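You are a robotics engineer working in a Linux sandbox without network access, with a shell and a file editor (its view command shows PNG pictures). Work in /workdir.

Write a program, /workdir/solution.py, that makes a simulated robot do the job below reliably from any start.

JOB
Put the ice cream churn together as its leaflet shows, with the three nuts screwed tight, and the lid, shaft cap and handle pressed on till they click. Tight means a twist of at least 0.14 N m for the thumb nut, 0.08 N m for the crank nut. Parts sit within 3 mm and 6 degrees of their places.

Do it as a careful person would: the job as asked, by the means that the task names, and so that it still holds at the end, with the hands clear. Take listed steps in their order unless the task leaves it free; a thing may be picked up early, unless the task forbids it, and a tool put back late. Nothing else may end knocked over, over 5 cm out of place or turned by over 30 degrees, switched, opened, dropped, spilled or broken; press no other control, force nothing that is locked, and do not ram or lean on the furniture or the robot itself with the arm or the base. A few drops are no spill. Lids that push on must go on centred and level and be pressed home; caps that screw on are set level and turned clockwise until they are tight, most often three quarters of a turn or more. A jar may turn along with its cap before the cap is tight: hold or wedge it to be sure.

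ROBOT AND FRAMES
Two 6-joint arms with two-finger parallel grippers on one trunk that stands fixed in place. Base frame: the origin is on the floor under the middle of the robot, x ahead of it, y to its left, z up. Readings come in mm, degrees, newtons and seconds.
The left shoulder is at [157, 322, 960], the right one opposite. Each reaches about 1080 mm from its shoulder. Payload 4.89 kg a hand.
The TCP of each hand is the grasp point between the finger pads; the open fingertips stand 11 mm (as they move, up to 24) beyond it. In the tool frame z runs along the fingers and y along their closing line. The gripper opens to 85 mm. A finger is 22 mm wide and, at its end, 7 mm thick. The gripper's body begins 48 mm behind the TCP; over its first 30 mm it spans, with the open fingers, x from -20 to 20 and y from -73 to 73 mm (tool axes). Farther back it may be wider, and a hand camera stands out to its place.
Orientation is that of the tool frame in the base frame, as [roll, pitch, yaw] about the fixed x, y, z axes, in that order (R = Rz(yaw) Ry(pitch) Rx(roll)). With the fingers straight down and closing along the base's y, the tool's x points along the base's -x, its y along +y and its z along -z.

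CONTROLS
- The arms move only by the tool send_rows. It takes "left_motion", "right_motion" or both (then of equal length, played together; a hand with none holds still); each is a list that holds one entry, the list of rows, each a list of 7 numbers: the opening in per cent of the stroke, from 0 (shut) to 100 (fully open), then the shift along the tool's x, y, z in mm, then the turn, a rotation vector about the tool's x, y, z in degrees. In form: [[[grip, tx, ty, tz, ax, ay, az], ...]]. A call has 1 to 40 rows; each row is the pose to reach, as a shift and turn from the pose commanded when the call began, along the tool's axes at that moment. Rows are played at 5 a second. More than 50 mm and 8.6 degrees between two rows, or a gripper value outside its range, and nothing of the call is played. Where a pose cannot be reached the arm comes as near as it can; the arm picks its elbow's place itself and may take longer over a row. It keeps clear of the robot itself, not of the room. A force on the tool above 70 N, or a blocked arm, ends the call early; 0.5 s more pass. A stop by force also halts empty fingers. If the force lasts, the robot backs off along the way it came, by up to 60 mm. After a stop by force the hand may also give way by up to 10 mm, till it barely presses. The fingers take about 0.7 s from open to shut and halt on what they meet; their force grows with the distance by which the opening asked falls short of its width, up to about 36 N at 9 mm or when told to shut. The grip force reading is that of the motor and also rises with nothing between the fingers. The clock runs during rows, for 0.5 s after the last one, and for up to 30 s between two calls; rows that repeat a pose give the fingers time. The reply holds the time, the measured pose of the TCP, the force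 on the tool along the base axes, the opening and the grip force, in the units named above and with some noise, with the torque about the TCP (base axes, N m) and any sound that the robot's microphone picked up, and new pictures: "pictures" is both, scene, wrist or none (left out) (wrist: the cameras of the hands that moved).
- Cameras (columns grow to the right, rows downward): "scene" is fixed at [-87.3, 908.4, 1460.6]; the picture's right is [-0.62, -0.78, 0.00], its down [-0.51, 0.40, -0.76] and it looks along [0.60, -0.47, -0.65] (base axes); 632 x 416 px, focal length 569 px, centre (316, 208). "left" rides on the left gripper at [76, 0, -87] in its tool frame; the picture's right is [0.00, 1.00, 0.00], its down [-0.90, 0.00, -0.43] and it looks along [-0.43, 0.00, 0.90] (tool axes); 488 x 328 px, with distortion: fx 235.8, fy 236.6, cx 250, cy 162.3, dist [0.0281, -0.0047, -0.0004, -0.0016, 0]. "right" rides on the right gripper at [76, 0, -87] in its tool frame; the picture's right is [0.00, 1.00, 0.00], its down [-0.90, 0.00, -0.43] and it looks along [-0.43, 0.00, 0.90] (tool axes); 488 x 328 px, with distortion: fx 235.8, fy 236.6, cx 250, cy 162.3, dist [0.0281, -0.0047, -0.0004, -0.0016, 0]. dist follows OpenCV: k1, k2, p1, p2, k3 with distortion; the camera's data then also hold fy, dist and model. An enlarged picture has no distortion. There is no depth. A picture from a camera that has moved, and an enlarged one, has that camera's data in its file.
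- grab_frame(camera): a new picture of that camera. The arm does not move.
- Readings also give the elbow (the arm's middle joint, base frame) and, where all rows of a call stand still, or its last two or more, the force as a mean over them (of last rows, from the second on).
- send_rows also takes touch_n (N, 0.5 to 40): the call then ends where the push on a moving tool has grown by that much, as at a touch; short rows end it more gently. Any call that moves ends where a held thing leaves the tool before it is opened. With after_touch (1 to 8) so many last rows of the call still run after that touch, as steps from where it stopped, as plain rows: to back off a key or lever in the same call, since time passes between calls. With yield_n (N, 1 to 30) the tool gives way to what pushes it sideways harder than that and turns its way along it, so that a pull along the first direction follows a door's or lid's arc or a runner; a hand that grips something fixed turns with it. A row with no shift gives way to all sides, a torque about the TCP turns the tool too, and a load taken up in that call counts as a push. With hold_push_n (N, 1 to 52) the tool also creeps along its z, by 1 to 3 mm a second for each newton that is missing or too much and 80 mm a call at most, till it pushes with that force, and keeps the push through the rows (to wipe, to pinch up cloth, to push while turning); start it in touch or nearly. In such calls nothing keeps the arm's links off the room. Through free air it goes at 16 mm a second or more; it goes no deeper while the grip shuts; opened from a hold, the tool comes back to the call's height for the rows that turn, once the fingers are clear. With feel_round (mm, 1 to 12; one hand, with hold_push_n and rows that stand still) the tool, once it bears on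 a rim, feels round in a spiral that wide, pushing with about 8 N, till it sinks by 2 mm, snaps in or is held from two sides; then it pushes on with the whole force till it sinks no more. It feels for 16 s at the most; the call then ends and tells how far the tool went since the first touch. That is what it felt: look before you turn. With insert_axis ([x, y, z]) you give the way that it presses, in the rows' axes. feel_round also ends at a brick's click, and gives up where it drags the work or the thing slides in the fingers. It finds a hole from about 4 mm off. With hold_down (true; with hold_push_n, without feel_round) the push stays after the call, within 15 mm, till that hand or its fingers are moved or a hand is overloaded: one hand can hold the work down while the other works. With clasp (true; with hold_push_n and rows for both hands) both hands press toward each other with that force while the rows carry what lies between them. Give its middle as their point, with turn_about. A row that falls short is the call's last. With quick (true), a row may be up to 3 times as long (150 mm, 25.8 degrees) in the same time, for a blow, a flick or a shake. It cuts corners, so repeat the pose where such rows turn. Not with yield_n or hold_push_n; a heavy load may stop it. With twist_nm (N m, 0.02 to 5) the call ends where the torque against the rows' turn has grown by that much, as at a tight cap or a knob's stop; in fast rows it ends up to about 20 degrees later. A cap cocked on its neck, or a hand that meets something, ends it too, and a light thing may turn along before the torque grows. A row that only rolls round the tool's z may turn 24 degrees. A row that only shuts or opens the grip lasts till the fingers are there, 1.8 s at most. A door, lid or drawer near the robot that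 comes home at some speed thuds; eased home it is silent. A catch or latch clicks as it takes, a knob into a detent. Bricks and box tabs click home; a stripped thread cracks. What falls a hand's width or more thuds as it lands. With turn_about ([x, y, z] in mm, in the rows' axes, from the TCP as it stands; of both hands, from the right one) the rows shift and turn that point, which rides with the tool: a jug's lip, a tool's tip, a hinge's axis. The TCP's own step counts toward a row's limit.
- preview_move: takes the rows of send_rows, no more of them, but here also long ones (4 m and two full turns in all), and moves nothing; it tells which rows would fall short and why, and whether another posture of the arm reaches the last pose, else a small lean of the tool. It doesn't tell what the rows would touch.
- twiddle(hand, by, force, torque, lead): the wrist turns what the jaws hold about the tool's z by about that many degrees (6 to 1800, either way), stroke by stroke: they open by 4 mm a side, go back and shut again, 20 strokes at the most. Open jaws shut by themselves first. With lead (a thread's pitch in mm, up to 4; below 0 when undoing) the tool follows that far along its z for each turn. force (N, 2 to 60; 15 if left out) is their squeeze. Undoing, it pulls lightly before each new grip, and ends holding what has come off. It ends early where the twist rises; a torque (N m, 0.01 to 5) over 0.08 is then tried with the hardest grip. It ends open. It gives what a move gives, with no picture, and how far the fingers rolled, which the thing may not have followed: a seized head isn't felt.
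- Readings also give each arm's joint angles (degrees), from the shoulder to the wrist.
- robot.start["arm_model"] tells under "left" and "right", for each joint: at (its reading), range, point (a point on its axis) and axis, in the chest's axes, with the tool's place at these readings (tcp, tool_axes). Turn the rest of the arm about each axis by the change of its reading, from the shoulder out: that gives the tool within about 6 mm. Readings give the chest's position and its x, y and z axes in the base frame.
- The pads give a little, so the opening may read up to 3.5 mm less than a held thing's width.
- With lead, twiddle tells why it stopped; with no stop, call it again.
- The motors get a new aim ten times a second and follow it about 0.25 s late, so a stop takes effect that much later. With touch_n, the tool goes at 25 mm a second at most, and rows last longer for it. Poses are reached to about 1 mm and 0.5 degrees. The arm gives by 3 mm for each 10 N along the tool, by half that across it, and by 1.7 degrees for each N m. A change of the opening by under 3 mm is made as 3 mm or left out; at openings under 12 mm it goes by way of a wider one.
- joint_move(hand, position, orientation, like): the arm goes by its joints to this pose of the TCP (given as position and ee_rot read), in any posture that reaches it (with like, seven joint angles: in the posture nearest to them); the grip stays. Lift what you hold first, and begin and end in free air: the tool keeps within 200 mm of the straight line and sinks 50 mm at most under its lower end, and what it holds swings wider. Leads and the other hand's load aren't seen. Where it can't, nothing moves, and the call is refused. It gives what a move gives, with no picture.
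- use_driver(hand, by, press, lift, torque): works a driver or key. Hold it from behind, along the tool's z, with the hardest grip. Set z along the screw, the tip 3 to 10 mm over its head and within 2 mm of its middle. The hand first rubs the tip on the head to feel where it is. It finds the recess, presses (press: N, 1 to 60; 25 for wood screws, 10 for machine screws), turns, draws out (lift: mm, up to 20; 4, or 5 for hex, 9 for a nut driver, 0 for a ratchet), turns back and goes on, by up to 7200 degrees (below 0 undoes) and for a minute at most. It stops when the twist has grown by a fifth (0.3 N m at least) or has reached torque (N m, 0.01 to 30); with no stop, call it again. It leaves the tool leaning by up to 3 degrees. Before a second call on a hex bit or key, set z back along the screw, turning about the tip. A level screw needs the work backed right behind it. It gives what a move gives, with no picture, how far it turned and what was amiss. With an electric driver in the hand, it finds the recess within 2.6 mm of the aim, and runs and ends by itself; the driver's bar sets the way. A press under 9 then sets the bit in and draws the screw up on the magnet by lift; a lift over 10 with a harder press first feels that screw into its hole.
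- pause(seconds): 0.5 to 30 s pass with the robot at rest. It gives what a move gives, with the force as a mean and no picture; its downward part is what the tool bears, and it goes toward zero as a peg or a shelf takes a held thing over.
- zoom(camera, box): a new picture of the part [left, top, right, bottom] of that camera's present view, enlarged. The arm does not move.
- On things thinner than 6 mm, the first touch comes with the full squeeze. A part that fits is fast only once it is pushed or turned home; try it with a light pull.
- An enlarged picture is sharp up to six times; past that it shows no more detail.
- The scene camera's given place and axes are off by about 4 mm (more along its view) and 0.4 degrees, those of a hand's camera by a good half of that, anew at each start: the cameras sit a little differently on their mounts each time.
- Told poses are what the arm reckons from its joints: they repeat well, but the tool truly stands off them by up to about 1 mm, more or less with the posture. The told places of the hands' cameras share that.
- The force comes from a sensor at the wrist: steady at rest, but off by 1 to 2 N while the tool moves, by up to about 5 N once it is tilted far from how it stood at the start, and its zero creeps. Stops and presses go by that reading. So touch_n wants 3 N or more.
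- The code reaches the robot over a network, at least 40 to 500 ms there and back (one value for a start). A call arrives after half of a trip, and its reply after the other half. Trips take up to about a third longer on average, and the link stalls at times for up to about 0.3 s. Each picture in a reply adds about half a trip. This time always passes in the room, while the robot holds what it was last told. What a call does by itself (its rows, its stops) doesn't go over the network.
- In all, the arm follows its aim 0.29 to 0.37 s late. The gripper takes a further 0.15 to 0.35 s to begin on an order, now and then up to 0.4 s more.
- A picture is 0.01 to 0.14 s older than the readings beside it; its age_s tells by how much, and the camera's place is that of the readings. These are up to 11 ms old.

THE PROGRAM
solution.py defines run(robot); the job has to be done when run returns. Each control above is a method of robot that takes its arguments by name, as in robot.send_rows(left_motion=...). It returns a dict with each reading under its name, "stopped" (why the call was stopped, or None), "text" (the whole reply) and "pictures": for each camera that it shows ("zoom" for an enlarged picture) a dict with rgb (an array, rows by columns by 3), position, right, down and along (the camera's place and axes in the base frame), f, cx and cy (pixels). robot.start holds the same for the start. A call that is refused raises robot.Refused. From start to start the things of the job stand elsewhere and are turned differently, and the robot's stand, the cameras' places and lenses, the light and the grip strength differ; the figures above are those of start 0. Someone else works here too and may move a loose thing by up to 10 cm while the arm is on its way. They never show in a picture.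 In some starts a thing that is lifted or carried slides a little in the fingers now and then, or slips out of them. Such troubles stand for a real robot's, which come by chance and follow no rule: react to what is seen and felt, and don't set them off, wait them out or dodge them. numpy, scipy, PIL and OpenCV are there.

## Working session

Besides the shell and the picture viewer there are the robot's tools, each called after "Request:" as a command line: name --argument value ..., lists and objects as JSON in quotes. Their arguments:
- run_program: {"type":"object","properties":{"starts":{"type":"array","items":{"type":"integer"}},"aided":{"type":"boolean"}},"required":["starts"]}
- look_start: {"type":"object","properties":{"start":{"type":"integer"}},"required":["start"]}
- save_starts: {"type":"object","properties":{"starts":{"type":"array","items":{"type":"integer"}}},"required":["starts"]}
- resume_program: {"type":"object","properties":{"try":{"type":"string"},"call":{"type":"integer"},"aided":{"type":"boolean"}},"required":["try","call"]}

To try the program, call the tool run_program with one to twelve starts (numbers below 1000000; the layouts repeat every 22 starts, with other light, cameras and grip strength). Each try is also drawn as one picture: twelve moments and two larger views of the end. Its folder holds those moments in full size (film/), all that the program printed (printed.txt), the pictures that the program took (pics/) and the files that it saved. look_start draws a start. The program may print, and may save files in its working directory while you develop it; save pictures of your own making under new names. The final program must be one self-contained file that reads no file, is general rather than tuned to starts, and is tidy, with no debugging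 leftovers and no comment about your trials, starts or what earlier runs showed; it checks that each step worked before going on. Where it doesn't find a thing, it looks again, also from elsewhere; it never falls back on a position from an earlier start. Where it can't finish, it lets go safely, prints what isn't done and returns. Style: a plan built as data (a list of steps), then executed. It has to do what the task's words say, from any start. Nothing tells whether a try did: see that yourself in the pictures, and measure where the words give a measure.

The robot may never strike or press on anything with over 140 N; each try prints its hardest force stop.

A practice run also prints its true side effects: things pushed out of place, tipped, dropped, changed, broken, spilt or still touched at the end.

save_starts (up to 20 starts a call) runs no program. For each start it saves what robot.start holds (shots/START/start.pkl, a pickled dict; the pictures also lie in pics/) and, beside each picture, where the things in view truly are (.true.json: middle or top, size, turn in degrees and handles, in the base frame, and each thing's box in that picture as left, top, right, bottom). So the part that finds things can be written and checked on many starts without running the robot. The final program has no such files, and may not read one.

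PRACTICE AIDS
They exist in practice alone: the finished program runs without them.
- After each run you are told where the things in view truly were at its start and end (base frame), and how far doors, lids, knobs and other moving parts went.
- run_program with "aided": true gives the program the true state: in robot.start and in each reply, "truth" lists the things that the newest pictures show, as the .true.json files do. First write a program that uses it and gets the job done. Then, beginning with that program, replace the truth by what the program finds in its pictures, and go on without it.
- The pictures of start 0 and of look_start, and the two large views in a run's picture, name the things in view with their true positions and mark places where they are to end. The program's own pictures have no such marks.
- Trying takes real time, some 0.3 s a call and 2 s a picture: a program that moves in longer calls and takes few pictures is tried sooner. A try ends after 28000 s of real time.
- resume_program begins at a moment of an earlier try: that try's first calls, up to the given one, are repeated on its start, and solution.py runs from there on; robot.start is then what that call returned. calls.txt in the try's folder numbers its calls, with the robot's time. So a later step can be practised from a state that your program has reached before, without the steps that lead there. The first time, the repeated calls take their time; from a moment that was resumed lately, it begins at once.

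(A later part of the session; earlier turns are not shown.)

```bash
cd /workdir; cat dev/arm.py; cat dev/dbg.py
```

```text
# ---------------------------------------------------------------- the arm

CAMERA = Pose([76, 0, -87], np.array([[0, -0.9026, -0.4305], [1, 0, 0], [0, -0.4305, 0.9026]]))
BODY = np.array([(0, -20, -74, 24), (0, 20, -74, 24), (0, 0, -105, 39), (0, 0, -150, 42), (0, 0, -200, 42),
                 (-48, 0, -84, 24), (56, 0, -102, 16), (88, 0, -88, 26)], float)  # balls, as in hand_balls
STROKE = 85.0
GIVE = 0.33  # mm that the arm gives along the tool for each newton


class Trouble(Exception):
    """Something did not work; the message says how."""


def fingertip(width):
    """How far the fingertips stand beyond the TCP at this opening."""
    return np.sqrt(57 ** 2 - ((width - 12) / 2) ** 2) - 33.1


def tool_axes(yaw):
    """Fingers down, with the camera looking along yaw."""
    return turn("z", yaw) @ np.diag([-1.0, 1.0, -1.0])


def gaze(eye, target, yaw, below=12.0):
    """The tool pose whose camera is at eye and sees the target so many degrees below its picture's middle."""
    z = unit(np.asarray(target, float) - eye)
    x = unit(heading(yaw + 90) - z * (heading(yaw + 90) @ z))
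    return Pose(eye, np.stack([x, np.cross(z, x), z], 1) @ turn("x", -below)) @ CAMERA.inv()


def finger_shape(width):
    """The fingers in the tool frame, as far as they block the hand camera's view."""
    g, t = width / 2, fingertip(width)
    pieces = ((g, g + 7.5, 11.3, t - 38, t), (g + 7, g + 15, 8.5, t - 38, t - 4), (g + 1, g + 22, 14, t - 50, t - 36),
              (g / 2 + 4, g + 35, 20, t - 70, t - 43))
    return Shape([block(*piece, yaw) for piece in pieces for yaw in (90, -90)], 360)


def hand_balls(width):
    """Balls (x, y, z, radius) in the tool frame that cover the gripper and its camera."""
    g, t = width / 2, fingertip(width)
    finger = [(x, g + 3.5, t - h, 3.5) for x in (-7.5, 0, 7.5) for h in (3.5, 10, 18, 26, 34)]
    finger += [(x, g + y, t - 1, 1) for x in (-10, 10) for y in (1, 6)]
    finger += [(x, g + 9, t - h, 5) for x in (-3, 3) for h in (11, 20, 28, 35)]
    finger += [(x, g + y, t - h, 7) for x in (-6, 6) for y, h in ((12, 43), (21, 49), (28, 50))]
    finger += [(0, g / 2 + 16, t - 62, 16), (0, g / 2 + 38, t - 70, 10), (0, g / 5 + 50, t - 90, 14)]
    return np.vstack([[(x, side * y, z, r) for x, y, z, r in finger for side in (-1, 1)], BODY])


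def travel_balls(width):
    """The same, with the space between the fingers filled."""
    between = [(0, y, fingertip(width) - 11, 11) for y in np.linspace(-width / 2, width / 2, 7) * max(0, 1 - 8 / max(width, 1))]
    return np.vstack([hand_balls(width), between])


def carried(balls, pose):
    return np.c_[pose(balls[:, :3]), balls[:, 3]]


def box(pose, x, y, z, rounding=0.0, wall=1e4):
    """An obstacle from its ranges in a frame, widened in the plane by rounding; a tube if its wall is thin."""
    ranges = np.array([x, y, z], float)
    return pose @ Pose(ranges.mean(1)), np.diff(ranges)[:, 0] / 2, rounding, wall


def boxes_of(shape, pose):
    """The obstacles that stand for a shape."""
    boxes = []
    for solid in shape.solids:
        frame, heights = pose @ Pose([*solid.at, 0]), (solid.z0, solid.z1)
        if solid.hollow:
            continue
        if solid.outline is not None and len(solid.outline) == 4:
            x, y = solid.offsets[:2]
            boxes.append(box(frame @ upright((0, 0, 0), bearing(solid.normals[0])), (-x, x), (-y, y), heights))
        else:
            bores = [hole.reach for hole in shape.solids if hole.hollow and hole.z1 == solid.z1 and hole.reach > 20]
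            boxes.append(box(frame, (0, 0), (0, 0), heights, solid.reach, *[solid.reach - bore for bore in bores]))
    return boxes


def clearance(boxes, balls):
    """The least gap between the obstacles and the balls."""
    balls = balls.reshape(-1, 4)
    low, high = (balls[:, :3] - balls[:, 3:]).min(0), (balls[:, :3] + balls[:, 3:]).max(0)
    least = 60.0
    for pose, half, rounding, wall in boxes:
        if np.linalg.norm(pose.p - np.clip(pose.p, low, high)) - np.linalg.norm(half) - rounding < least:
            q = np.abs((balls[:, :3] - pose.p) @ pose.R) - half
            side = np.hypot(*np.maximum(q[:, :2], 0).T) + np.minimum(q[:, :2].max(1), 0) - rounding
            side = np.maximum(side, -side - wall)
            gap = np.hypot(np.maximum(side, 0), np.maximum(q[:, 2], 0)) + np.minimum(np.maximum(side, q[:, 2]), 0)
            least = min(least, (gap - balls[:, 3]).min())
    return least


class Arm:
    """One arm: its kinematics, its readings and its moves. aim is the pose last commanded."""

    UPPER, FORE, SIDE, WRIST, TOOL, ROLL = 425.0, 392.0, 134.0, 100.0, 242.0, 173.0

    def __init__(self, robot, name):
        self.robot, self.name = robot, name
        model = robot.start["arm_model"][name]
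        self.base = np.array(model["point"][0]) + np.round(robot.start["chest position"])
        self.side = np.sign(model["axis"][0][2])
        self.lens = robot.start["pictures"][name]
        self.mount, self.width, self.sounds = Pose(), STROKE, ""
        self.read(robot.start)
        self.aim = self.pose

    def read(self, reply):
        self.reply = reply
        self.pose = Pose(reply[self.name + "_position"], turn("xyz", reply[self.name + "_ee_rot"]))
        self.opening = reply[self.name + "_opening"]
        self.force = np.array(reply.get(self.name + "_mean force", reply[self.name + "_ft_force"]))
        self.moment = np.array(reply[self.name + "_moment"])
        self.sounds += " ".join(line for line in reply.get("text", "").splitlines() if line.startswith("heard"))

    def frame(self, p, z):
        """For TCPs p with fingers along z: the wrist's middle, the arm plane's axes and the wrist link."""
        wrist = p - self.TOOL * z
        flat = wrist - self.base
        swing = np.arctan2(flat[..., 1], flat[..., 0]) - self.side * np.arcsin(
            np.minimum(self.SIDE / np.hypot(flat[..., 0], flat[..., 1]), 1))
        ahead = np.stack([np.cos(swing), np.sin(swing), 0 * swing], -1)
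        left = np.cross(UP, ahead)
        return wrist, ahead, left, unit(np.cross(z, left))

    def roll(self, pose):
        """The last joint's angle: 0 with the camera toward the shoulder, growing anticlockwise from above."""
        link = self.frame(pose.p, pose.R[:, 2])[3]
        return float(np.degrees(np.arctan2(link @ -pose.R[:, 1], link @ -pose.R[:, 0])))

    def links(self, poses):
        """The least reach to spare over the poses (below 0 out of reach), and balls that cover the arm."""
        p, R = np.array([pose.p for pose in poses]), np.array([pose.R for pose in poses])
        z = R[:, :, 2]
        wrist, ahead, left, link = self.frame(p, z)
        out = self.side * left
        hub = wrist - self.WRIST * link - self.SIDE * out
        span = np.linalg.norm(hub - self.base, axis=1)
        line = unit(hub - self.base)
        along = np.minimum((span ** 2 + self.UPPER ** 2 - self.FORE ** 2) / (2 * span), self.UPPER)
        elbow = self.base + line * along[:, None] + np.cross(line, left) * np.sqrt(self.UPPER ** 2 - along ** 2)[:, None]
        roll = np.degrees(np.arctan2(-(link * R[:, :, 1]).sum(1), -(link * R[:, :, 0]).sum(1)))
        spare = np.minimum.reduce([self.UPPER + self.FORE - 3 - span, span - 170, 10 * (self.ROLL - np.abs(roll)),
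                                   1000 * (0.9 - np.abs((z * left).sum(1))), 1000 * ((link * ahead).sum(1) + 0.6)])
        chains = [(self.base + 138 * out, elbow + 138 * out, 66, 6), (elbow + 138 * out, elbow, 68, 3),
                  (elbow, hub, 52, 8), (hub - 15 * out, hub + self.SIDE * out, 52, 4),
                  (hub + self.SIDE * out - 20 * link, wrist, 52, 4), (wrist - 20 * z, wrist, 52, 1)]
        balls = [np.c_[a + (b - a) * share, np.full(len(p), radius)]
                 for a, b, radius, count in chains for share in np.linspace(0, 1, count)]
        return spare.min(), np.stack(balls, 1)

    def spare(self, *poses):
        return self.links(poses)[0]

    def gap(self, poses, boxes, hand, pads=0.0):
        """The least gap to the obstacles over the poses, less a pad for each; -inf out of reach. hand: its balls."""
        spare, links = self.links(poses)
        if spare < 0:
            return -np.inf
        grown = np.reshape(pads, (-1, 1, 1)) * [0, 0, 0, 1]
        return min(clearance(boxes, np.array([carried(hand, pose) for pose in poses]) + grown), clearance(boxes, links + grown))

    def line(self, a, b, step=44.0, swing=7.5, eased=False):
        """Poses on a straight way from a to b that keeps the last joint within its range."""
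        za, zb = a.R[:, 2], b.R[:, 2]
        roll_a, roll_b = self.roll(a), self.roll(b)
        count = int(max(1, np.ceil(np.linalg.norm(b.p - a.p) / step)))
        while True:
            share = np.linspace(0, 1, count + 1)[:, None]
            if eased:
                share = share - 0.12 * np.sin(2 * np.pi * share)
            p, z = a.p + (b.p - a.p) * share, unit(za + (zb - za) * share)
            link, roll = self.frame(p, z)[3], np.radians(roll_a + (roll_b - roll_a) * share)
            x = -link * np.cos(roll) + np.cross(z, link) * np.sin(roll)
            R = np.stack([x, np.cross(z, x), z], -1)
            turns = np.degrees(Rotation.from_matrix(R[:-1].transpose(0, 2, 1) @ R[1:]).magnitude())
            excess = max(turns.max() / swing, np.linalg.norm(np.diff(p, axis=0), axis=1).max() / step)
            if excess <= 1.001 or count > 300:
                return [Pose(*pair) for pair in zip(p[1:], R[1:])]
            count = max(count + 1, int(count * excess))

    def path(self, *stations, **pace):
        return [pose for a, b in zip(stations, stations[1:]) for pose in self.line(a, b, **pace)]

    def play(self, poses, widths=None, **options):
        """Send the poses as rows, in as many calls as it takes. Returns why it stopped, or None."""
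        widths = [self.width] * len(poses) if widths is None else widths
        for first in range(0, len(poses), 40):
            back, part = self.aim.inv(), poses[first:first + 40]
            rows = [[float(np.clip(100 * width / STROKE, 0, 100)), *map(float, step.p), *map(float, rotvec(step.R))]
                    for width, step in zip(widths[first:], (back @ pose for pose in part))]
            try:
                self.read(self.robot.send_rows(**{self.name + "_motion": [rows]}, **options))
            except self.robot.Refused as refusal:
                raise Trouble(f"a move was refused ({refusal})") from None
            stopped, way = self.reply["stopped"], [self.aim, *part]
            self.aim, self.width = part[-1], widths[first + len(part) - 1]
            if stopped:
                way = [blend(a, b, k / 12) for a, b in zip(way, way[1:]) for k in range(13)]
                self.aim = min(way, key=lambda pose: np.hypot(*apart(pose, self.pose)))
            log(self, rows, options)  #DBG
            if "as far as the arm can" in self.reply["text"] and max(apart(self.aim, self.pose)) > 3:
                self.aim = self.pose
                raise Trouble("the arm fell short of its goal")
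            if stopped and "row's line" not in stopped:
                self.wait()
                self.aim = self.pose
            if stopped:
                return stopped
        return None

    def grip(self, width):
        return self.play([self.aim] * 2, [width] * 2)

    def wait(self):
        self.read(self.robot.pause(seconds=0.5))
        log(self, [], "wait")  #DBG

    def zoom(self, middle, half):
        """An enlarged view round a pixel of this hand's camera; half is its size as a share of the picture's."""
        size = np.array(np.shape(self.lens["rgb"])[1::-1])
        half = np.clip(half, 0.083, 0.48) * size
        middle = np.clip(middle * size, half, size - half)
        reply = self.robot.zoom(camera=self.name, box=[float(v) for v in (*(middle - half), *(middle + half))])
        view = View(reply["pictures"]["zoom"], self.mount)
        view.tool = view.told @ CAMERA.inv()
        view.blockers = [(finger_shape(self.opening), view.tool)]
        return view

    def look(self, points):
        """An enlarged view that takes in the points."""
        local = (self.pose @ CAMERA @ self.mount).inv()(points)
        flat = local[:, :2] / np.maximum(local[:, 2:], 10)
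        bulge = 1 + self.lens.get("dist", [0])[0] * np.minimum((flat ** 2).sum(1, keepdims=True), 2)
        pixels = flat * bulge * self.lens["f"] + [self.lens["cx"], self.lens["cy"]]
        shares = np.clip(pixels / np.shape(self.lens["rgb"])[1::-1], 0, 1)
        return self.zoom((shares.min(0) + shares.max(0)) / 2, np.ptp(shares, axis=0).max() / 2)


import pickle,time,base64,os
np.set_printoptions(suppress=True,precision=2,linewidth=250)
RESUME=None
T0=time.time()
def _f(v): return f'{v:.2f}' if isinstance(v,(float,np.floating)) else str(v)
def note(*a):
    with open('moves.txt','a') as f: print('>>',*map(_f,a),file=f)
def log(arm,rows,options):
    r=arm.reply; h=arm.name
    extra=' | '.join(l for l in r['text'].split('\n') if not l.startswith(('time_s','left_','right_','chest','left joints allow','right joints allow')))
    extra=extra.replace("the force on the tool changed by as much as was asked; the commanded pose now lies on the row's line, as far along as the tool got",'touch')
    with open('moves.txt','a') as f:
        print('#',getattr(arm.robot,'_n',''),'t',r['time_s'],h[0],len(rows),options or '','p',arm.pose.p,'r',round(arm.roll(arm.pose)),'e',(arm.pose.p-arm.aim.p).round(1),rotvec(arm.pose.R@arm.aim.R.T).round(1),'F',arm.force.round(1),'M',arm.moment,'w',round(arm.width,1),arm.opening,extra,file=f)
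LAST={}
def truth(scene,part):
    names={'tub':'churn tub','canister':'churn canister','dasher':'churn dasher','bridge':'gear bridge','crank':'churn crank','lid':'canister lid','handle':'crank handle'}
    l=[t for t in LAST.get('truth') or [] if t['name']==names.get(part.kind,part.kind)]
    if not l: return ''
    ref=(scene.arm.pose@scene.hold).p if part is scene.held else part.pose.p if part.pose else np.zeros(3)
    t=min(l,key=lambda t:np.linalg.norm(np.array(t['centre'])-ref))
    return f"TRUE{t['centre']} y{t['yaw']} t{t['tilt']} z{t['foot_top_z'][0]}"
def spy(robot):
    for name in ('zoom','send_rows','pause','twiddle','grab_frame'):
        def wrapped(*a,_f=getattr(robot,name),**k):
            r=(DROPS and _drop(_f,k)) or _f(*a,**k)
            if r.get('truth'): LAST['truth']=r['truth']
            return r
        try: setattr(robot,name,wrapped)
        except Exception as e: print('spy',e)
def show(part,pose,views,others):
    ims=[]
    for v in views:
        im=v.rgb.copy()
        for u,w in v.outline(part.shape,pose,6,others)[1]: im[int(round(w)),int(round(u))]=(255,0,255); im[int(round(w)),min(int(round(u))+1,v.width-1)]=(255,0,255)
        ims.append(im[::-1,::-1,::-1])
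    LAST['k']=LAST.get('k',0)+1
    cv2.imwrite(f"fit_{LAST['k']:03d}_{part.name.replace(' ','_')}.jpg",np.hstack(ims)); note('  pic',LAST['k'])
def _enc(v): return ('P',v.p,v.R) if isinstance(v,Pose) else v
def _dec(v): return Pose(v[1],v[2]) if isinstance(v,tuple) and len(v)==3 and isinstance(v[0],str) and v[0]=='P' else v
def mark(label,s):
    if 'spied' not in LAST: LAST['spied']=1; spy(s.arm.robot)
    n=getattr(s.arm.robot,'_n',0)
    st=dict(label=label,scene={k:_enc(v) for k,v in vars(s).items() if k not in('arm','helper','parts','tub','held')},held=s.held and s.held.name,
        parts={k:{a:_enc(b) for a,b in vars(p).items() if a not in('shape','grip','grips','rests','tint','shade')} for k,p in s.parts.items()},
        arms={a:{k:(_enc(v) if k!='lens' else dict(v,rgb=np.shape(v['rgb']))) for k,v in vars(getattr(s,a)).items() if k not in('robot','reply')} for a in('arm','helper')})
    pickle.dump(st,open(f"state_{n}.pkl",'wb')); note('=====',label,'call',n,'real',round(time.time()-T0),'cpu',round(time.process_time()))
def resumed(robot):
    st=pickle.loads(base64.b64decode(RESUME)); s=Fitter.__new__(Fitter)
    vars(s).update({k:_dec(v) for k,v in st['scene'].items()}); s.parts={}
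    for k,d in st['parts'].items(): s.parts[k]=Part(k); vars(s.parts[k]).update({'astray':d['pose'] is None,**{a:_dec(b) for a,b in d.items()}})
    s.tub=s.parts['tub']; s.held=st['held'] and s.parts[st['held']]
    for a,d in st['arms'].items():
        arm=Arm.__new__(Arm); vars(arm).update({k:_dec(v) for k,v in d.items()}); arm.lens['rgb']=np.zeros(arm.lens['rgb'],np.uint8); arm.robot=robot; arm.reply=robot.start; setattr(s,a,arm)
    return s
def resumed_plan():
    label=pickle.loads(base64.b64decode(RESUME)).get('label') or LABEL; names=[l for l,_ in PLAN]
    label={'turn':names[-1]}.get(label,label); return PLAN[names.index(label if label in names else 'mount the '+label):]
DROPS=0
def keep(s,part,label,views,middle):
    n=getattr(s.arm.robot,'_n',0)
    vs=[dict(jpg=cv2.imencode('.png',v.rgb)[1],f=v.f,centre=v.centre,cam=_enc(v.camera),tool=_enc(v.tool),opening=s.arm.opening) for v in views]
    pickle.dump(dict(views=vs,middle=middle,name=part.name,label=label,hue=s.hue,table=_enc(s.table),leaflet=_enc(s.leaflet),truth=LAST.get('truth'),
        parts={k:(_enc(p.pose),p.mounted,p.astray) for k,p in s.parts.items()}),open(f"keep_{n:04d}_{label}.pkl",'wb'))
def sabotage(s):
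    """practice only: open the fingers somewhere on the way"""
    if not DROPS: return
    rng=LAST.setdefault('rng',np.random.default_rng(int(abs(s.table.p.sum())*100)+DROPS))
    done=LAST.setdefault('dropped',set()); LAST['fuse']=None
    if s.held.name not in done: LAST['fuse']=rng.uniform(40,190),rng.uniform(0,1)<.45,rng.uniform(0,110); LAST['scene']=s
def _drop(f,k):
    s=LAST.get('scene')
    if not(LAST.get('fuse') and s.held and k.get('quick') and k.get('left_motion')): return None
    h,late,d=LAST['fuse']; rows=k['left_motion'][0]; ps=[s.arm.aim@Pose(r[1:4],from_rotvec(r[4:]))@s.hold for r in rows]
    if ps[-1].p[2]<800: return None
    hit=[i for i,p in enumerate(ps) if (np.linalg.norm(level(p.p-ps[-1].p))<d+25 and p.p[2]>ps[-1].p[2]-10 if late else p.p[2]>min(740+h,ps[-1].p[2]-10))]
    i=hit[0]; g=min(100,(s.held_width+12)/.85); LAST['fuse']=None; LAST['dropped'].add(s.held.name); note('DROP',s.held.name,s.tub.pose.inv()(ps[i].p))
    f(**dict(k,left_motion=[rows[:i+1]+[[g]+rows[i][1:]]])); r=f(left_motion=[[[0.]*7]*2])
    r['stopped']='the held thing left the tool'; return r
```

```bash
cd /workdir; sed -n 1,400p dev/job.py
```

```text
# ---------------------------------------------------------------- the plan

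CRANK_BEARING = -60.0  # from the line that runs from the shaft to the pin, as the leaflet shows it from above


def any_way(parts):
    return np.arange(0.0, 360.0, 15.0)


def across_tub(parts):
    return parts["tub"].pose.yaw + np.array([0.0, 180.0])


def on_shaft(parts):
    return parts["dasher"].pose.yaw + np.arange(30.0, 390.0, 60.0)


def in_mesh(parts):
    """The small gear's yaws that put a gap against the large gear's nearest tooth and let the crank point inward."""
    line = parts["bridge"].pose.yaw
    yaws = 198 - 1.8 * wrap(parts["large gear"].pose.yaw - line, 20) + np.arange(0.0, 360.0, 36.0)
    return line + yaws[np.abs(wrap(yaws + 30, 180)) < 32]


def inward(parts):
    """The crank's yaw that has its end over the tub's foot, where pressing on the handle cannot tip the churn."""
    line = parts["bridge"].pose.yaw
    return [line + 180 + wrap(parts["small gear"].pose.yaw + 30 - line, 180)]


class Step(NamedTuple):
    part: str
    onto: str
    seat: tuple  # of the part's foot, in the frame of the part that it goes onto
    entry: float  # how far over its seat the part first meets the work
    yaws: object = any_way
    beside: str = ""  # a second part that it has to fit
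    finish: str = ""  # "press" or "screw"
    stand: float = 0.0  # how far over its seat it stands till it is pressed or screwed home
    pitch: float = 0.0
    twist: float = 0.0


STEPS = [
    Step("canister", "tub", (0, 0, 12), 88),
    Step("dasher", "canister", (0, 0, 4), 104),
    Step("lid", "canister", (0, 0, 101), 52, beside="dasher", finish="press", stand=1.6),
    Step("bridge", "tub", (0, 0, 138), 27, across_tub),
    Step("first thumb nut", "tub", (76, 0, 147.8), 12.2, finish="screw", stand=7.3, pitch=1.25, twist=0.14),
    Step("second thumb nut", "tub", (-76, 0, 147.8), 12.2, finish="screw", stand=7.3, pitch=1.25, twist=0.14),
    Step("large gear", "dasher", (0, 0, 132), 17, on_shaft),
    Step("shaft cap", "large gear", (0, 0, 10), 7.5, finish="press", stand=1.6),
    Step("small gear", "bridge", (35, 0, 10), 50, in_mesh, beside="large gear"),
    Step("crank", "small gear", (0, 0, 26), 24, inward),
    Step("crank nut", "bridge", (35, 0, 50.5), 9.5, finish="screw", stand=6.0, pitch=1.0, twist=0.08),
    Step("handle", "crank", (66, 0, 8.8), 18, finish="press", stand=1.6),
]


# ---------------------------------------------------------------- the workplace

SEARCH_ORDER = ("tub", "bridge", "lid", "large gear", "small gear", "handle", "first thumb nut", "second thumb nut",
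                "canister", "dasher", "shaft cap", "crank", "crank nut")
PARKED = Pose([-20, -900, 1100], tool_axes(-60))
OWN_BODY = [box(Pose(), (-40, 170), (-540, 540), (700, 820)), box(Pose([60, -420, 0]), (0, 0), (0, 0), (800, 1060), 100),
            box(Pose([185, -470, 0]), (0, 0), (0, 0), (860, 1480), 95)]
# Places for the camera and the points that it looks at, in the table's frame.
FRONT_EYES = [((-220, y, 480), (-110, 0.75 * y, 0)) for y in (230, 0, -230)]
SIDE_EYES = [((-140, -290, 360), (30, -290, 0)), ((-330, 0, 350), (-110, 0, 0)), ((-150, 290, 340), (90, 290, 0))]
SIDESTEPS = ((-65, 0, 0), (-55, 0, -25), (-35, 50, -5), (-35, -50, -5), (0, 60, -5), (0, -60, -5), (50, 0, -20))
TUB_STATIONS = [(yaw, [(back, height), (back, height + 50)]) for yaw, back, height in (
    (90, 60, 230), (0, 150, 200), (0, -30, 290), (-90, 90, 220), (-170, 40, 240), (170, 110, 260), (45, 120, 240),
    (-45, 120, 240), (20, 200, 160))]
CLOSE_STATIONS = [(yaw, [(100, 170), (100, 230), (60, 280), (90, 330), (20, 340)]) for yaw in (100, 0, -100, -160, 50, -50, 160)]
CLOSE_STATIONS += [(yaw, [(170, 200), (230, 220), (290, 240)]) for yaw in (30, -30, 0)]
CARRY_HEIGHTS = (14, 28, 45, 75, 120, 150)
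TRANSIT_HEIGHTS = (180, 205, 240, 280, 330)
MARGIN = 12.0
MOST_LEAN = 56
ATTEMPTS = 8


class Scene:
    """What is known of the table and the things on it, and the moves and looks that keep it known."""

    def __init__(self, robot):
        self.arm, self.helper = Arm(robot, "left"), Arm(robot, "right")
        self.parts = {name: Part(name) for name in SEARCH_ORDER}
        self.tub = self.parts["tub"]
        self.table = find_table([plain_view(picture) for picture in robot.start["pictures"].values()])
        self.leaflet, self.hue = self.table @ LEAFLET_ON_TABLE, None
        self.held, self.hold, self.held_width = None, None, 0.0  # the part in the hand, and its pose in the tool frame

    def placed(self, *without):
        return [part for part in self.parts.values() if part.pose and part is not self.held and part not in without
                and (part is self.tub or not part.astray)]

    def loose(self, *without):
        return [part for part in self.placed(self.tub, *without) if not part.mounted]

    def riders(self, part):
        return [other for other in self.parts.values() if other.mounted] if part is self.tub else []

    def things(self, *without):
        """Shapes and poses of all that stands on the table, but for some parts."""
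        return [(LEAFLET, self.leaflet)] + [(part.shape, part.pose) for part in self.placed(*without)]

    def subject(self, part):
        """The shape to look for and the things that may hide it. A bridged tub shows its turn by the bridge."""
        bridge = self.parts["bridge"]
        return (BRIDGED_TUB, self.things(part, bridge)) if part is self.tub and bridge.mounted else (part.shape, self.things(part))

    def obstacles(self, *without, sunk=0.0):
        """The table, with its top lowered by sunk, the rest of the robot, the bench, the leaflet and the parts."""
        boxes = [box(self.table, (-300, 300), (-380, 380), (-60, -sunk)), *OWN_BODY,
                 box(self.table, (-30, 900), (365, 1200), (-30, 175)), box(self.leaflet, (0, 100), (-213, 213), (0, 308))]
        return boxes + [one for part in self.placed(*without) for one in boxes_of(part.shape, part.pose)]

    def hand(self):
        """Balls in the tool frame for the hand and what it holds."""
        if self.held:
            return np.vstack([hand_balls(self.held_width), carried(self.held.shape.balls, self.hold)])
        return travel_balls(self.arm.width)

    def free(self, pose):
        return self.arm.gap([pose], self.obstacles(), self.hand())

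    def raised(self, pose, height):
        """The pose lifted till hand and load are so high over the table, and drawn in till it is within reach."""
        balls = carried(self.hand(), pose)
        pose = pose.shifted(UP * max(0.0, TABLE_Z + height - (balls[:, 2] - balls[:, 3]).min()))
        for _ in range(25):
            if self.arm.spare(pose) > 8:
                break
            pose = pose.shifted(10 * unit(level(self.arm.base - pose.p)))
        return pose

    def route(self, start, goal):
        """Stations of a clear way, or None. Loads go as low as they can, the empty hand over the top of all."""
        boxes, hand = self.obstacles(), self.hand()
        ends = [(end.p, self.free(end) - 1) for end in (start, goal)]

        def clear(way, margin):
            poses = self.arm.path(*way, step=12)
            pads = [min(margin, *(room + 0.1 * np.linalg.norm(pose.p - p) for p, room in ends)) for pose in poses]
            return self.arm.gap(poses, boxes, hand, pads) >= 0

        def climbs(pose, height):
            top, back = self.raised(pose, height), pose @ Pose([0, 0, -70])
            yield [pose, top]
            yield [pose, back, self.raised(back, height)]
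            for shift in (reach * heading(angle) for reach in (25, 60) for angle in range(0, 360, 45)):
                yield [pose, pose.shifted(shift + UP * min(25, top.p[2] - pose.p[2])), self.raised(top.shifted(shift), height)]

        for margin in (MARGIN, 5, 1.5) if ends[1][1] > -1 else ():
            if np.linalg.norm(level(goal.p - start.p)) < 90 and clear([start, goal], margin):
                return [start, goal]
            for height in (*(CARRY_HEIGHTS if self.held else ()), *TRANSIT_HEIGHTS):
                up, down = (next((way for way in climbs(end, height) if clear(way, margin)), None) for end in (start, goal))
                if up and down and clear([up[-1], down[-1]], margin):
                    way = up + down[::-1]
                    return [start] + [b for a, b in zip(way, way[1:]) if max(apart(a, b)) > 0.01]
        return None

    def move(self, poses, **options):
        """Play poses with the working arm. Returns why it stopped; a part that slips out is trouble."""
        stopped = self.arm.play(poses, **options)
        if self.held and (self.arm.opening < self.held_width - 4 or "left the tool" in (stopped or "")):
            part, self.held = self.held, None
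            part.pose, part.astray = self.arm.pose @ self.hold, True
            raise Trouble(f"the {part.name} slipped out of the fingers")
        return stopped

    def go(self, *goals):
        """Move through free air to each of the goals in turn."""
        arm, stations = self.arm, [self.arm.aim]
        for goal in goals:
            way = self.route(stations[-1], goal)
            if way is None:
                raise Trouble("there is no clear way for the arm")
            stations += way[1:]
        poses = arm.path(*stations, step=60 if self.held else 100, swing=20, eased=True)
        stopped = self.move([*poses, goals[-1]], quick=True)
        arm.aim = arm.pose
        if stopped:
            raise Trouble(f"the arm was stopped on its way ({stopped})")

    def spread(self, width):
        """Give the empty fingers this opening, first getting clear if they lack the room."""
        arm = self.arm
        if abs(width - arm.width) > 1:
            if arm.gap([arm.aim], self.obstacles(), np.vstack([self.hand(), travel_balls(width)])) < 4:
                self.go(self.raised(arm.aim, TRANSIT_HEIGHTS[2]))
            arm.play([arm.aim], [width])

    def past_hand(self, view):
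        """The view, knowing that the held part hides some of it."""
        if self.held:
            view.blockers.append((self.held.shape, view.tool @ self.hold))
        return view

    def survey_views(self, eyes):
        """Overlapping enlarged views of the table."""
        views = []
        self.spread(STROKE)
        for eye, target in eyes:
            pose = self.raised(gaze(self.table(eye), self.table(target), self.table.yaw, 0), TRANSIT_HEIGHTS[0])
            for pull in (0, 40, 80, 120):
                station = pose.shifted(pull * unit(level(self.arm.base + [350, 0, 0] - pose.p)))
                if self.free(station) > MARGIN and self.route(self.arm.aim, station):
                    self.go(station)
                    views += [self.arm.zoom(np.array([u, v]), 0.28) for u in (0.28, 0.72) for v in (0.28, 0.72)]
                    break
        return views

    def views_round(self, centre, points, stations, count, screens=()):
        """Views of the points from the first few places that allow it: bearings, each with (back, up) choices."""
        views = []
        self.spread(STROKE)
        for yaw, choices in stations:
            yaw += bearing(centre - self.arm.base)
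            for eye in (centre + UP * height - back * heading(yaw) for back, height in choices):
                pose = gaze(eye, centre, yaw, -8)
                if len(views) < count and self.free(pose) > MARGIN and not hidden_from(eye, centre, screens) and (
                        self.route(self.arm.aim, pose)):
                    self.go(pose)
                    views.append(self.arm.look(points))
                    break
        return views

    def survey(self):
        """Find the table's edges, the leaflet and the parts, and learn how the hand camera sits."""
        views = self.survey_views(FRONT_EYES)
        self.find_furniture(views)
        missing = [part for part in self.parts.values() if not self.pick_out(part, views, 0.45)]
        if missing:
            views += self.survey_views(SIDE_EYES)
            for part in missing:
                self.pick_out(part, views, 0.45)
        self.calibrate()
        for view in views:
            view.camera = view.told @ self.arm.mount
        self.find_furniture(views)
        self.review(self.loose(), views)

    def find_furniture(self, views):
        top, _ = fit(TABLE, self.table.shifted(-18 * UP), views, (12, 12, 0.1, 0.01, 0.01, 1.5), spans=(14, 8, 4))
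        self.table = top.shifted(18 * UP)
        self.hue, self.leaflet = table_hue(views, self.table), find_leaflet(views, self.table)[0]
        note("furniture", self.table.p, self.table.yaw, self.table.inv()(self.leaflet.p), len(views))  #DBG

    def relocate(self, part, pose):
        """Note a part's new pose; what is mounted goes along with the tub."""
        for rider in self.riders(part):
            rider.pose = pose @ part.pose.inv() @ rider.pose
        part.pose, part.astray = pose, False

    def pick_out(self, part, views, least):
        """Look in the views for a part that rests in its usual way; tells whether it is there."""
        riders = self.riders(part)
        pose, score = find_part(part, views, self.table, self.hue, self.things(part, *riders), riders)
        note("pick_out", part.name, score, pose and pose.p, pose and pose.yaw, pose and pose.tilt, truth(self, part))  #DBG
        if score > least:
            if riders and abs(wrap(pose.yaw - part.pose.yaw)) > 90:
                pose = swung(pose, pose.p, 180)
            self.relocate(part, pose)
        return score > least

    def review(self, parts, views):
        """Check in the views that the parts are where they are thought to be, and follow those that have moved."""
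        for part in parts:
            shape, others = self.subject(part)
            seen = best_views(views, part.middle, self.things(part, *self.riders(part)), 3)
            if seen:
                pose, quality = fit(shape, part.pose, seen, (4, 4, 0.5, 0.01, 0.01, 4), others, (8, 5, 3))
                score = np.sqrt(quality * colour_match(part, pose, seen, self.hue, self.things(part)))
                note("review", part.name, score, pose.p, truth(self, part))  #DBG
                if score > 0.5:
                    self.relocate(part, pose)
                else:
                    self.pick_out(part, views, 0.6)

    def eyes_near(self, point):
        x, y, _ = self.table.inv()(point)
        return [((x - 130, y + side, 400), (x - 30, y, 0)) for side in (-60, 60)]

    def scrutinise(self, part, middle):
        """Look closely at a place where a part seems to lie; tells whether it does."""
        views = self.views_round(middle, ball(middle, 1.2 * part.shape.size + 10), CLOSE_STATIONS, 3, self.things(part))
        keep(self, part, "close", views, middle)  #DBG
        pose, score = attitude(part, middle, views, self.hue, self.things(part)) if len(views) > 1 else (None, 0.0)
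        note("scrutinise", part.name, score, len(views), pose and pose(part.shape.centre), pose and pose.tilt, truth(self, part))  #DBG
        if score > 0.4:
            self.relocate(part, pose)
        return score > 0.4

    def hunt(self, part):
        """Look for a part that is not where it was thought to be: nearby first, then from all over."""
        rounds, views, tried = [self.eyes_near(part.middle)] if part.pose else [], [], []
        part.astray = True
        for eyes in (*rounds, FRONT_EYES, SIDE_EYES):
            views += self.survey_views(eyes)
            if part is self.tub:
                if self.pick_out(part, views, 0.45):
                    return
                continue
            self.review([self.tub, *self.loose()], views)
            keep(self, part, "wide", views, None)  #DBG
            middles = [pose(part.shape.centre) for pose in guesses(part, views, self.table, self.hue, self.things())]
            if self.try_places(part, middles, tried, 2) or eyes is FRONT_EYES and self.search_tub(part, tried):
                return
        raise Trouble(f"the {part.name} is nowhere to be seen")

    def try_places(self, part, middles, tried, count):
        """Scrutinise the first few of the places that are not among those tried; tells whether the part was there."""
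        limit = len(tried) + count
        for middle in middles:
            if len(tried) < limit and all(np.linalg.norm(middle - other) > 0.5 * part.shape.size + 5 for other in tried):
                tried.append(middle)
                if self.scrutinise(part, middle):
                    return True
        return False

    def search_tub(self, part, tried):
        """Look for a part that may have fallen into the tub or onto the work."""
        centre = self.tub.pose(UP * 120)
        views = self.views_round(centre, ball(centre, 110), TUB_STATIONS, 5)
        keep(self, part, "tub", views, None)  #DBG
        return self.try_places(part, perches(part, self.tub.pose, views, self.hue, self.things(), 6), tried, 3)

    def tub_outline(self):
        return self.tub.pose(self.tub.shape.corners * [1.12, 1.12, 1.05])

    def calibrate(self):
        """Learn how the hand camera sits, from views of the tub from several sides."""
        for attempt in range(3):
            if attempt or self.tub.astray:
                self.hunt(self.tub)
            centre = self.tub.pose(UP * 100)
            views = self.views_round(centre, self.tub_outline(), TUB_STATIONS, 5)
            mount, pose, misfit = calibrate(self.tub.shape, upright([*centre[:2], TABLE_Z], self.tub.pose.yaw), views)
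            quality = min(fit(self.tub.shape, pose, [view], (0.1,) * 6, spans=(2,))[1] for view in views)
            note("calibrate", len(views), mount.p, rotvec(mount.R), pose.p, pose.yaw, misfit, quality)  #DBG
            if len(views) > 2 and misfit < 1 and quality > 0.45:
                self.arm.mount, self.tub.pose = mount, pose
                return
        raise Trouble("the views of the tub do not agree")

    def sight(self, hover, *subjects):
        """Go to hover by way of a place beside it. For each set of points, views from both places."""
        marks, fingers = np.vstack(subjects), finger_shape(self.arm.width)

        def hidden(pose):
            return fingers.hides(pose.inv()(marks), CAMERA.p).mean()

        need = max(4, min(MARGIN, self.free(hover)) - 2)
        beside = [pose for pose in (hover @ Pose(shift) for shift in SIDESTEPS) if self.free(pose) > need]
        beside = [pose for _, pose in sorted(enumerate(beside), key=lambda pair: hidden(pair[1]) + 0.06 * pair[0])]
        views = []
        for station in (*beside[:1], hover):
            self.go(station)
            views.append([self.arm.look(points) for points in subjects])
        return [list(column) for column in zip(*views)]

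    def measure(self, part, views, reach, turning, spread):
        """Fit a part within reach (mm) and turning (degrees) of its known pose. Returns the pose and its quality."""
        (shape, others), standing = self.subject(part), part.pose.tilt < 20
        turning, pivot = min(turning, shape.period / 2) if standing else turning, part.pose.p if part.mounted else part.middle
        poses = [swung(part.pose, pivot, angle) for angle in np.arange(-(turning // 4), turning // 4 + 1) * 4]
        pose, _ = search(shape, poses, views, disc_of(reach, 1.0), 1.5, others)
        spread = (*spread[:5], spread[5] if turning else 0.01)
        if turning and standing and shape.period < 360:
            pose, _ = fit(shape, Pose(pose.p, part.pose.R), views, (*spread[:5], 0.01), others, (4,))
            pose = best_turn(shape, pose, views, min(turning, 16), others)
        pose, quality = fit(shape, pose, views, spread, others)
        note("measure", part.name, quality, pose.p, pose.yaw, pose.tilt, "moved", pose.p - part.pose.p, wrap(pose.yaw - part.pose.yaw), truth(self, part))  #DBG
        show(part, pose, views, others)  #DBG
        return pose, quality

    def overhead(self, point):
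        """A tool pose with the fingertips at a point and the most room, as near the present roll as can be."""
        poses = [Pose(point + UP * fingertip(12), tool_axes(self.arm.aim.yaw + 180 + angle))
                 for angle in sorted(range(-180, 180, 15), key=abs)]
        return first_or_best(poses, self.free, 10)[0] or poses[0]

    def inspect(self, point, focus):
        """Go over a point of the work and measure the tub. Returns close views of the points in focus."""
        for _ in range(2):
            local, home = self.tub.pose.inv()(np.vstack([point, focus])), unit(level(self.arm.base - point))
            hovers = (self.overhead(point + UP * rise + home * pull) for rise, pull in ((0, 0), (15, 0), (30, 0), (30, 30), (50, 70)))
            hover, _ = first_or_best(hovers, self.free, 8)
            if hover is None:
                raise Trouble("the work is out of reach")
            whole, close = self.sight(hover, self.tub_outline(), focus)
            pose, quality = self.measure(self.tub, whole, 12, 14, (4, 4, 0.7, 0.01, 0.01, 3))
            if quality > 0.55:
                self.relocate(self.tub, pose)
                return close
```

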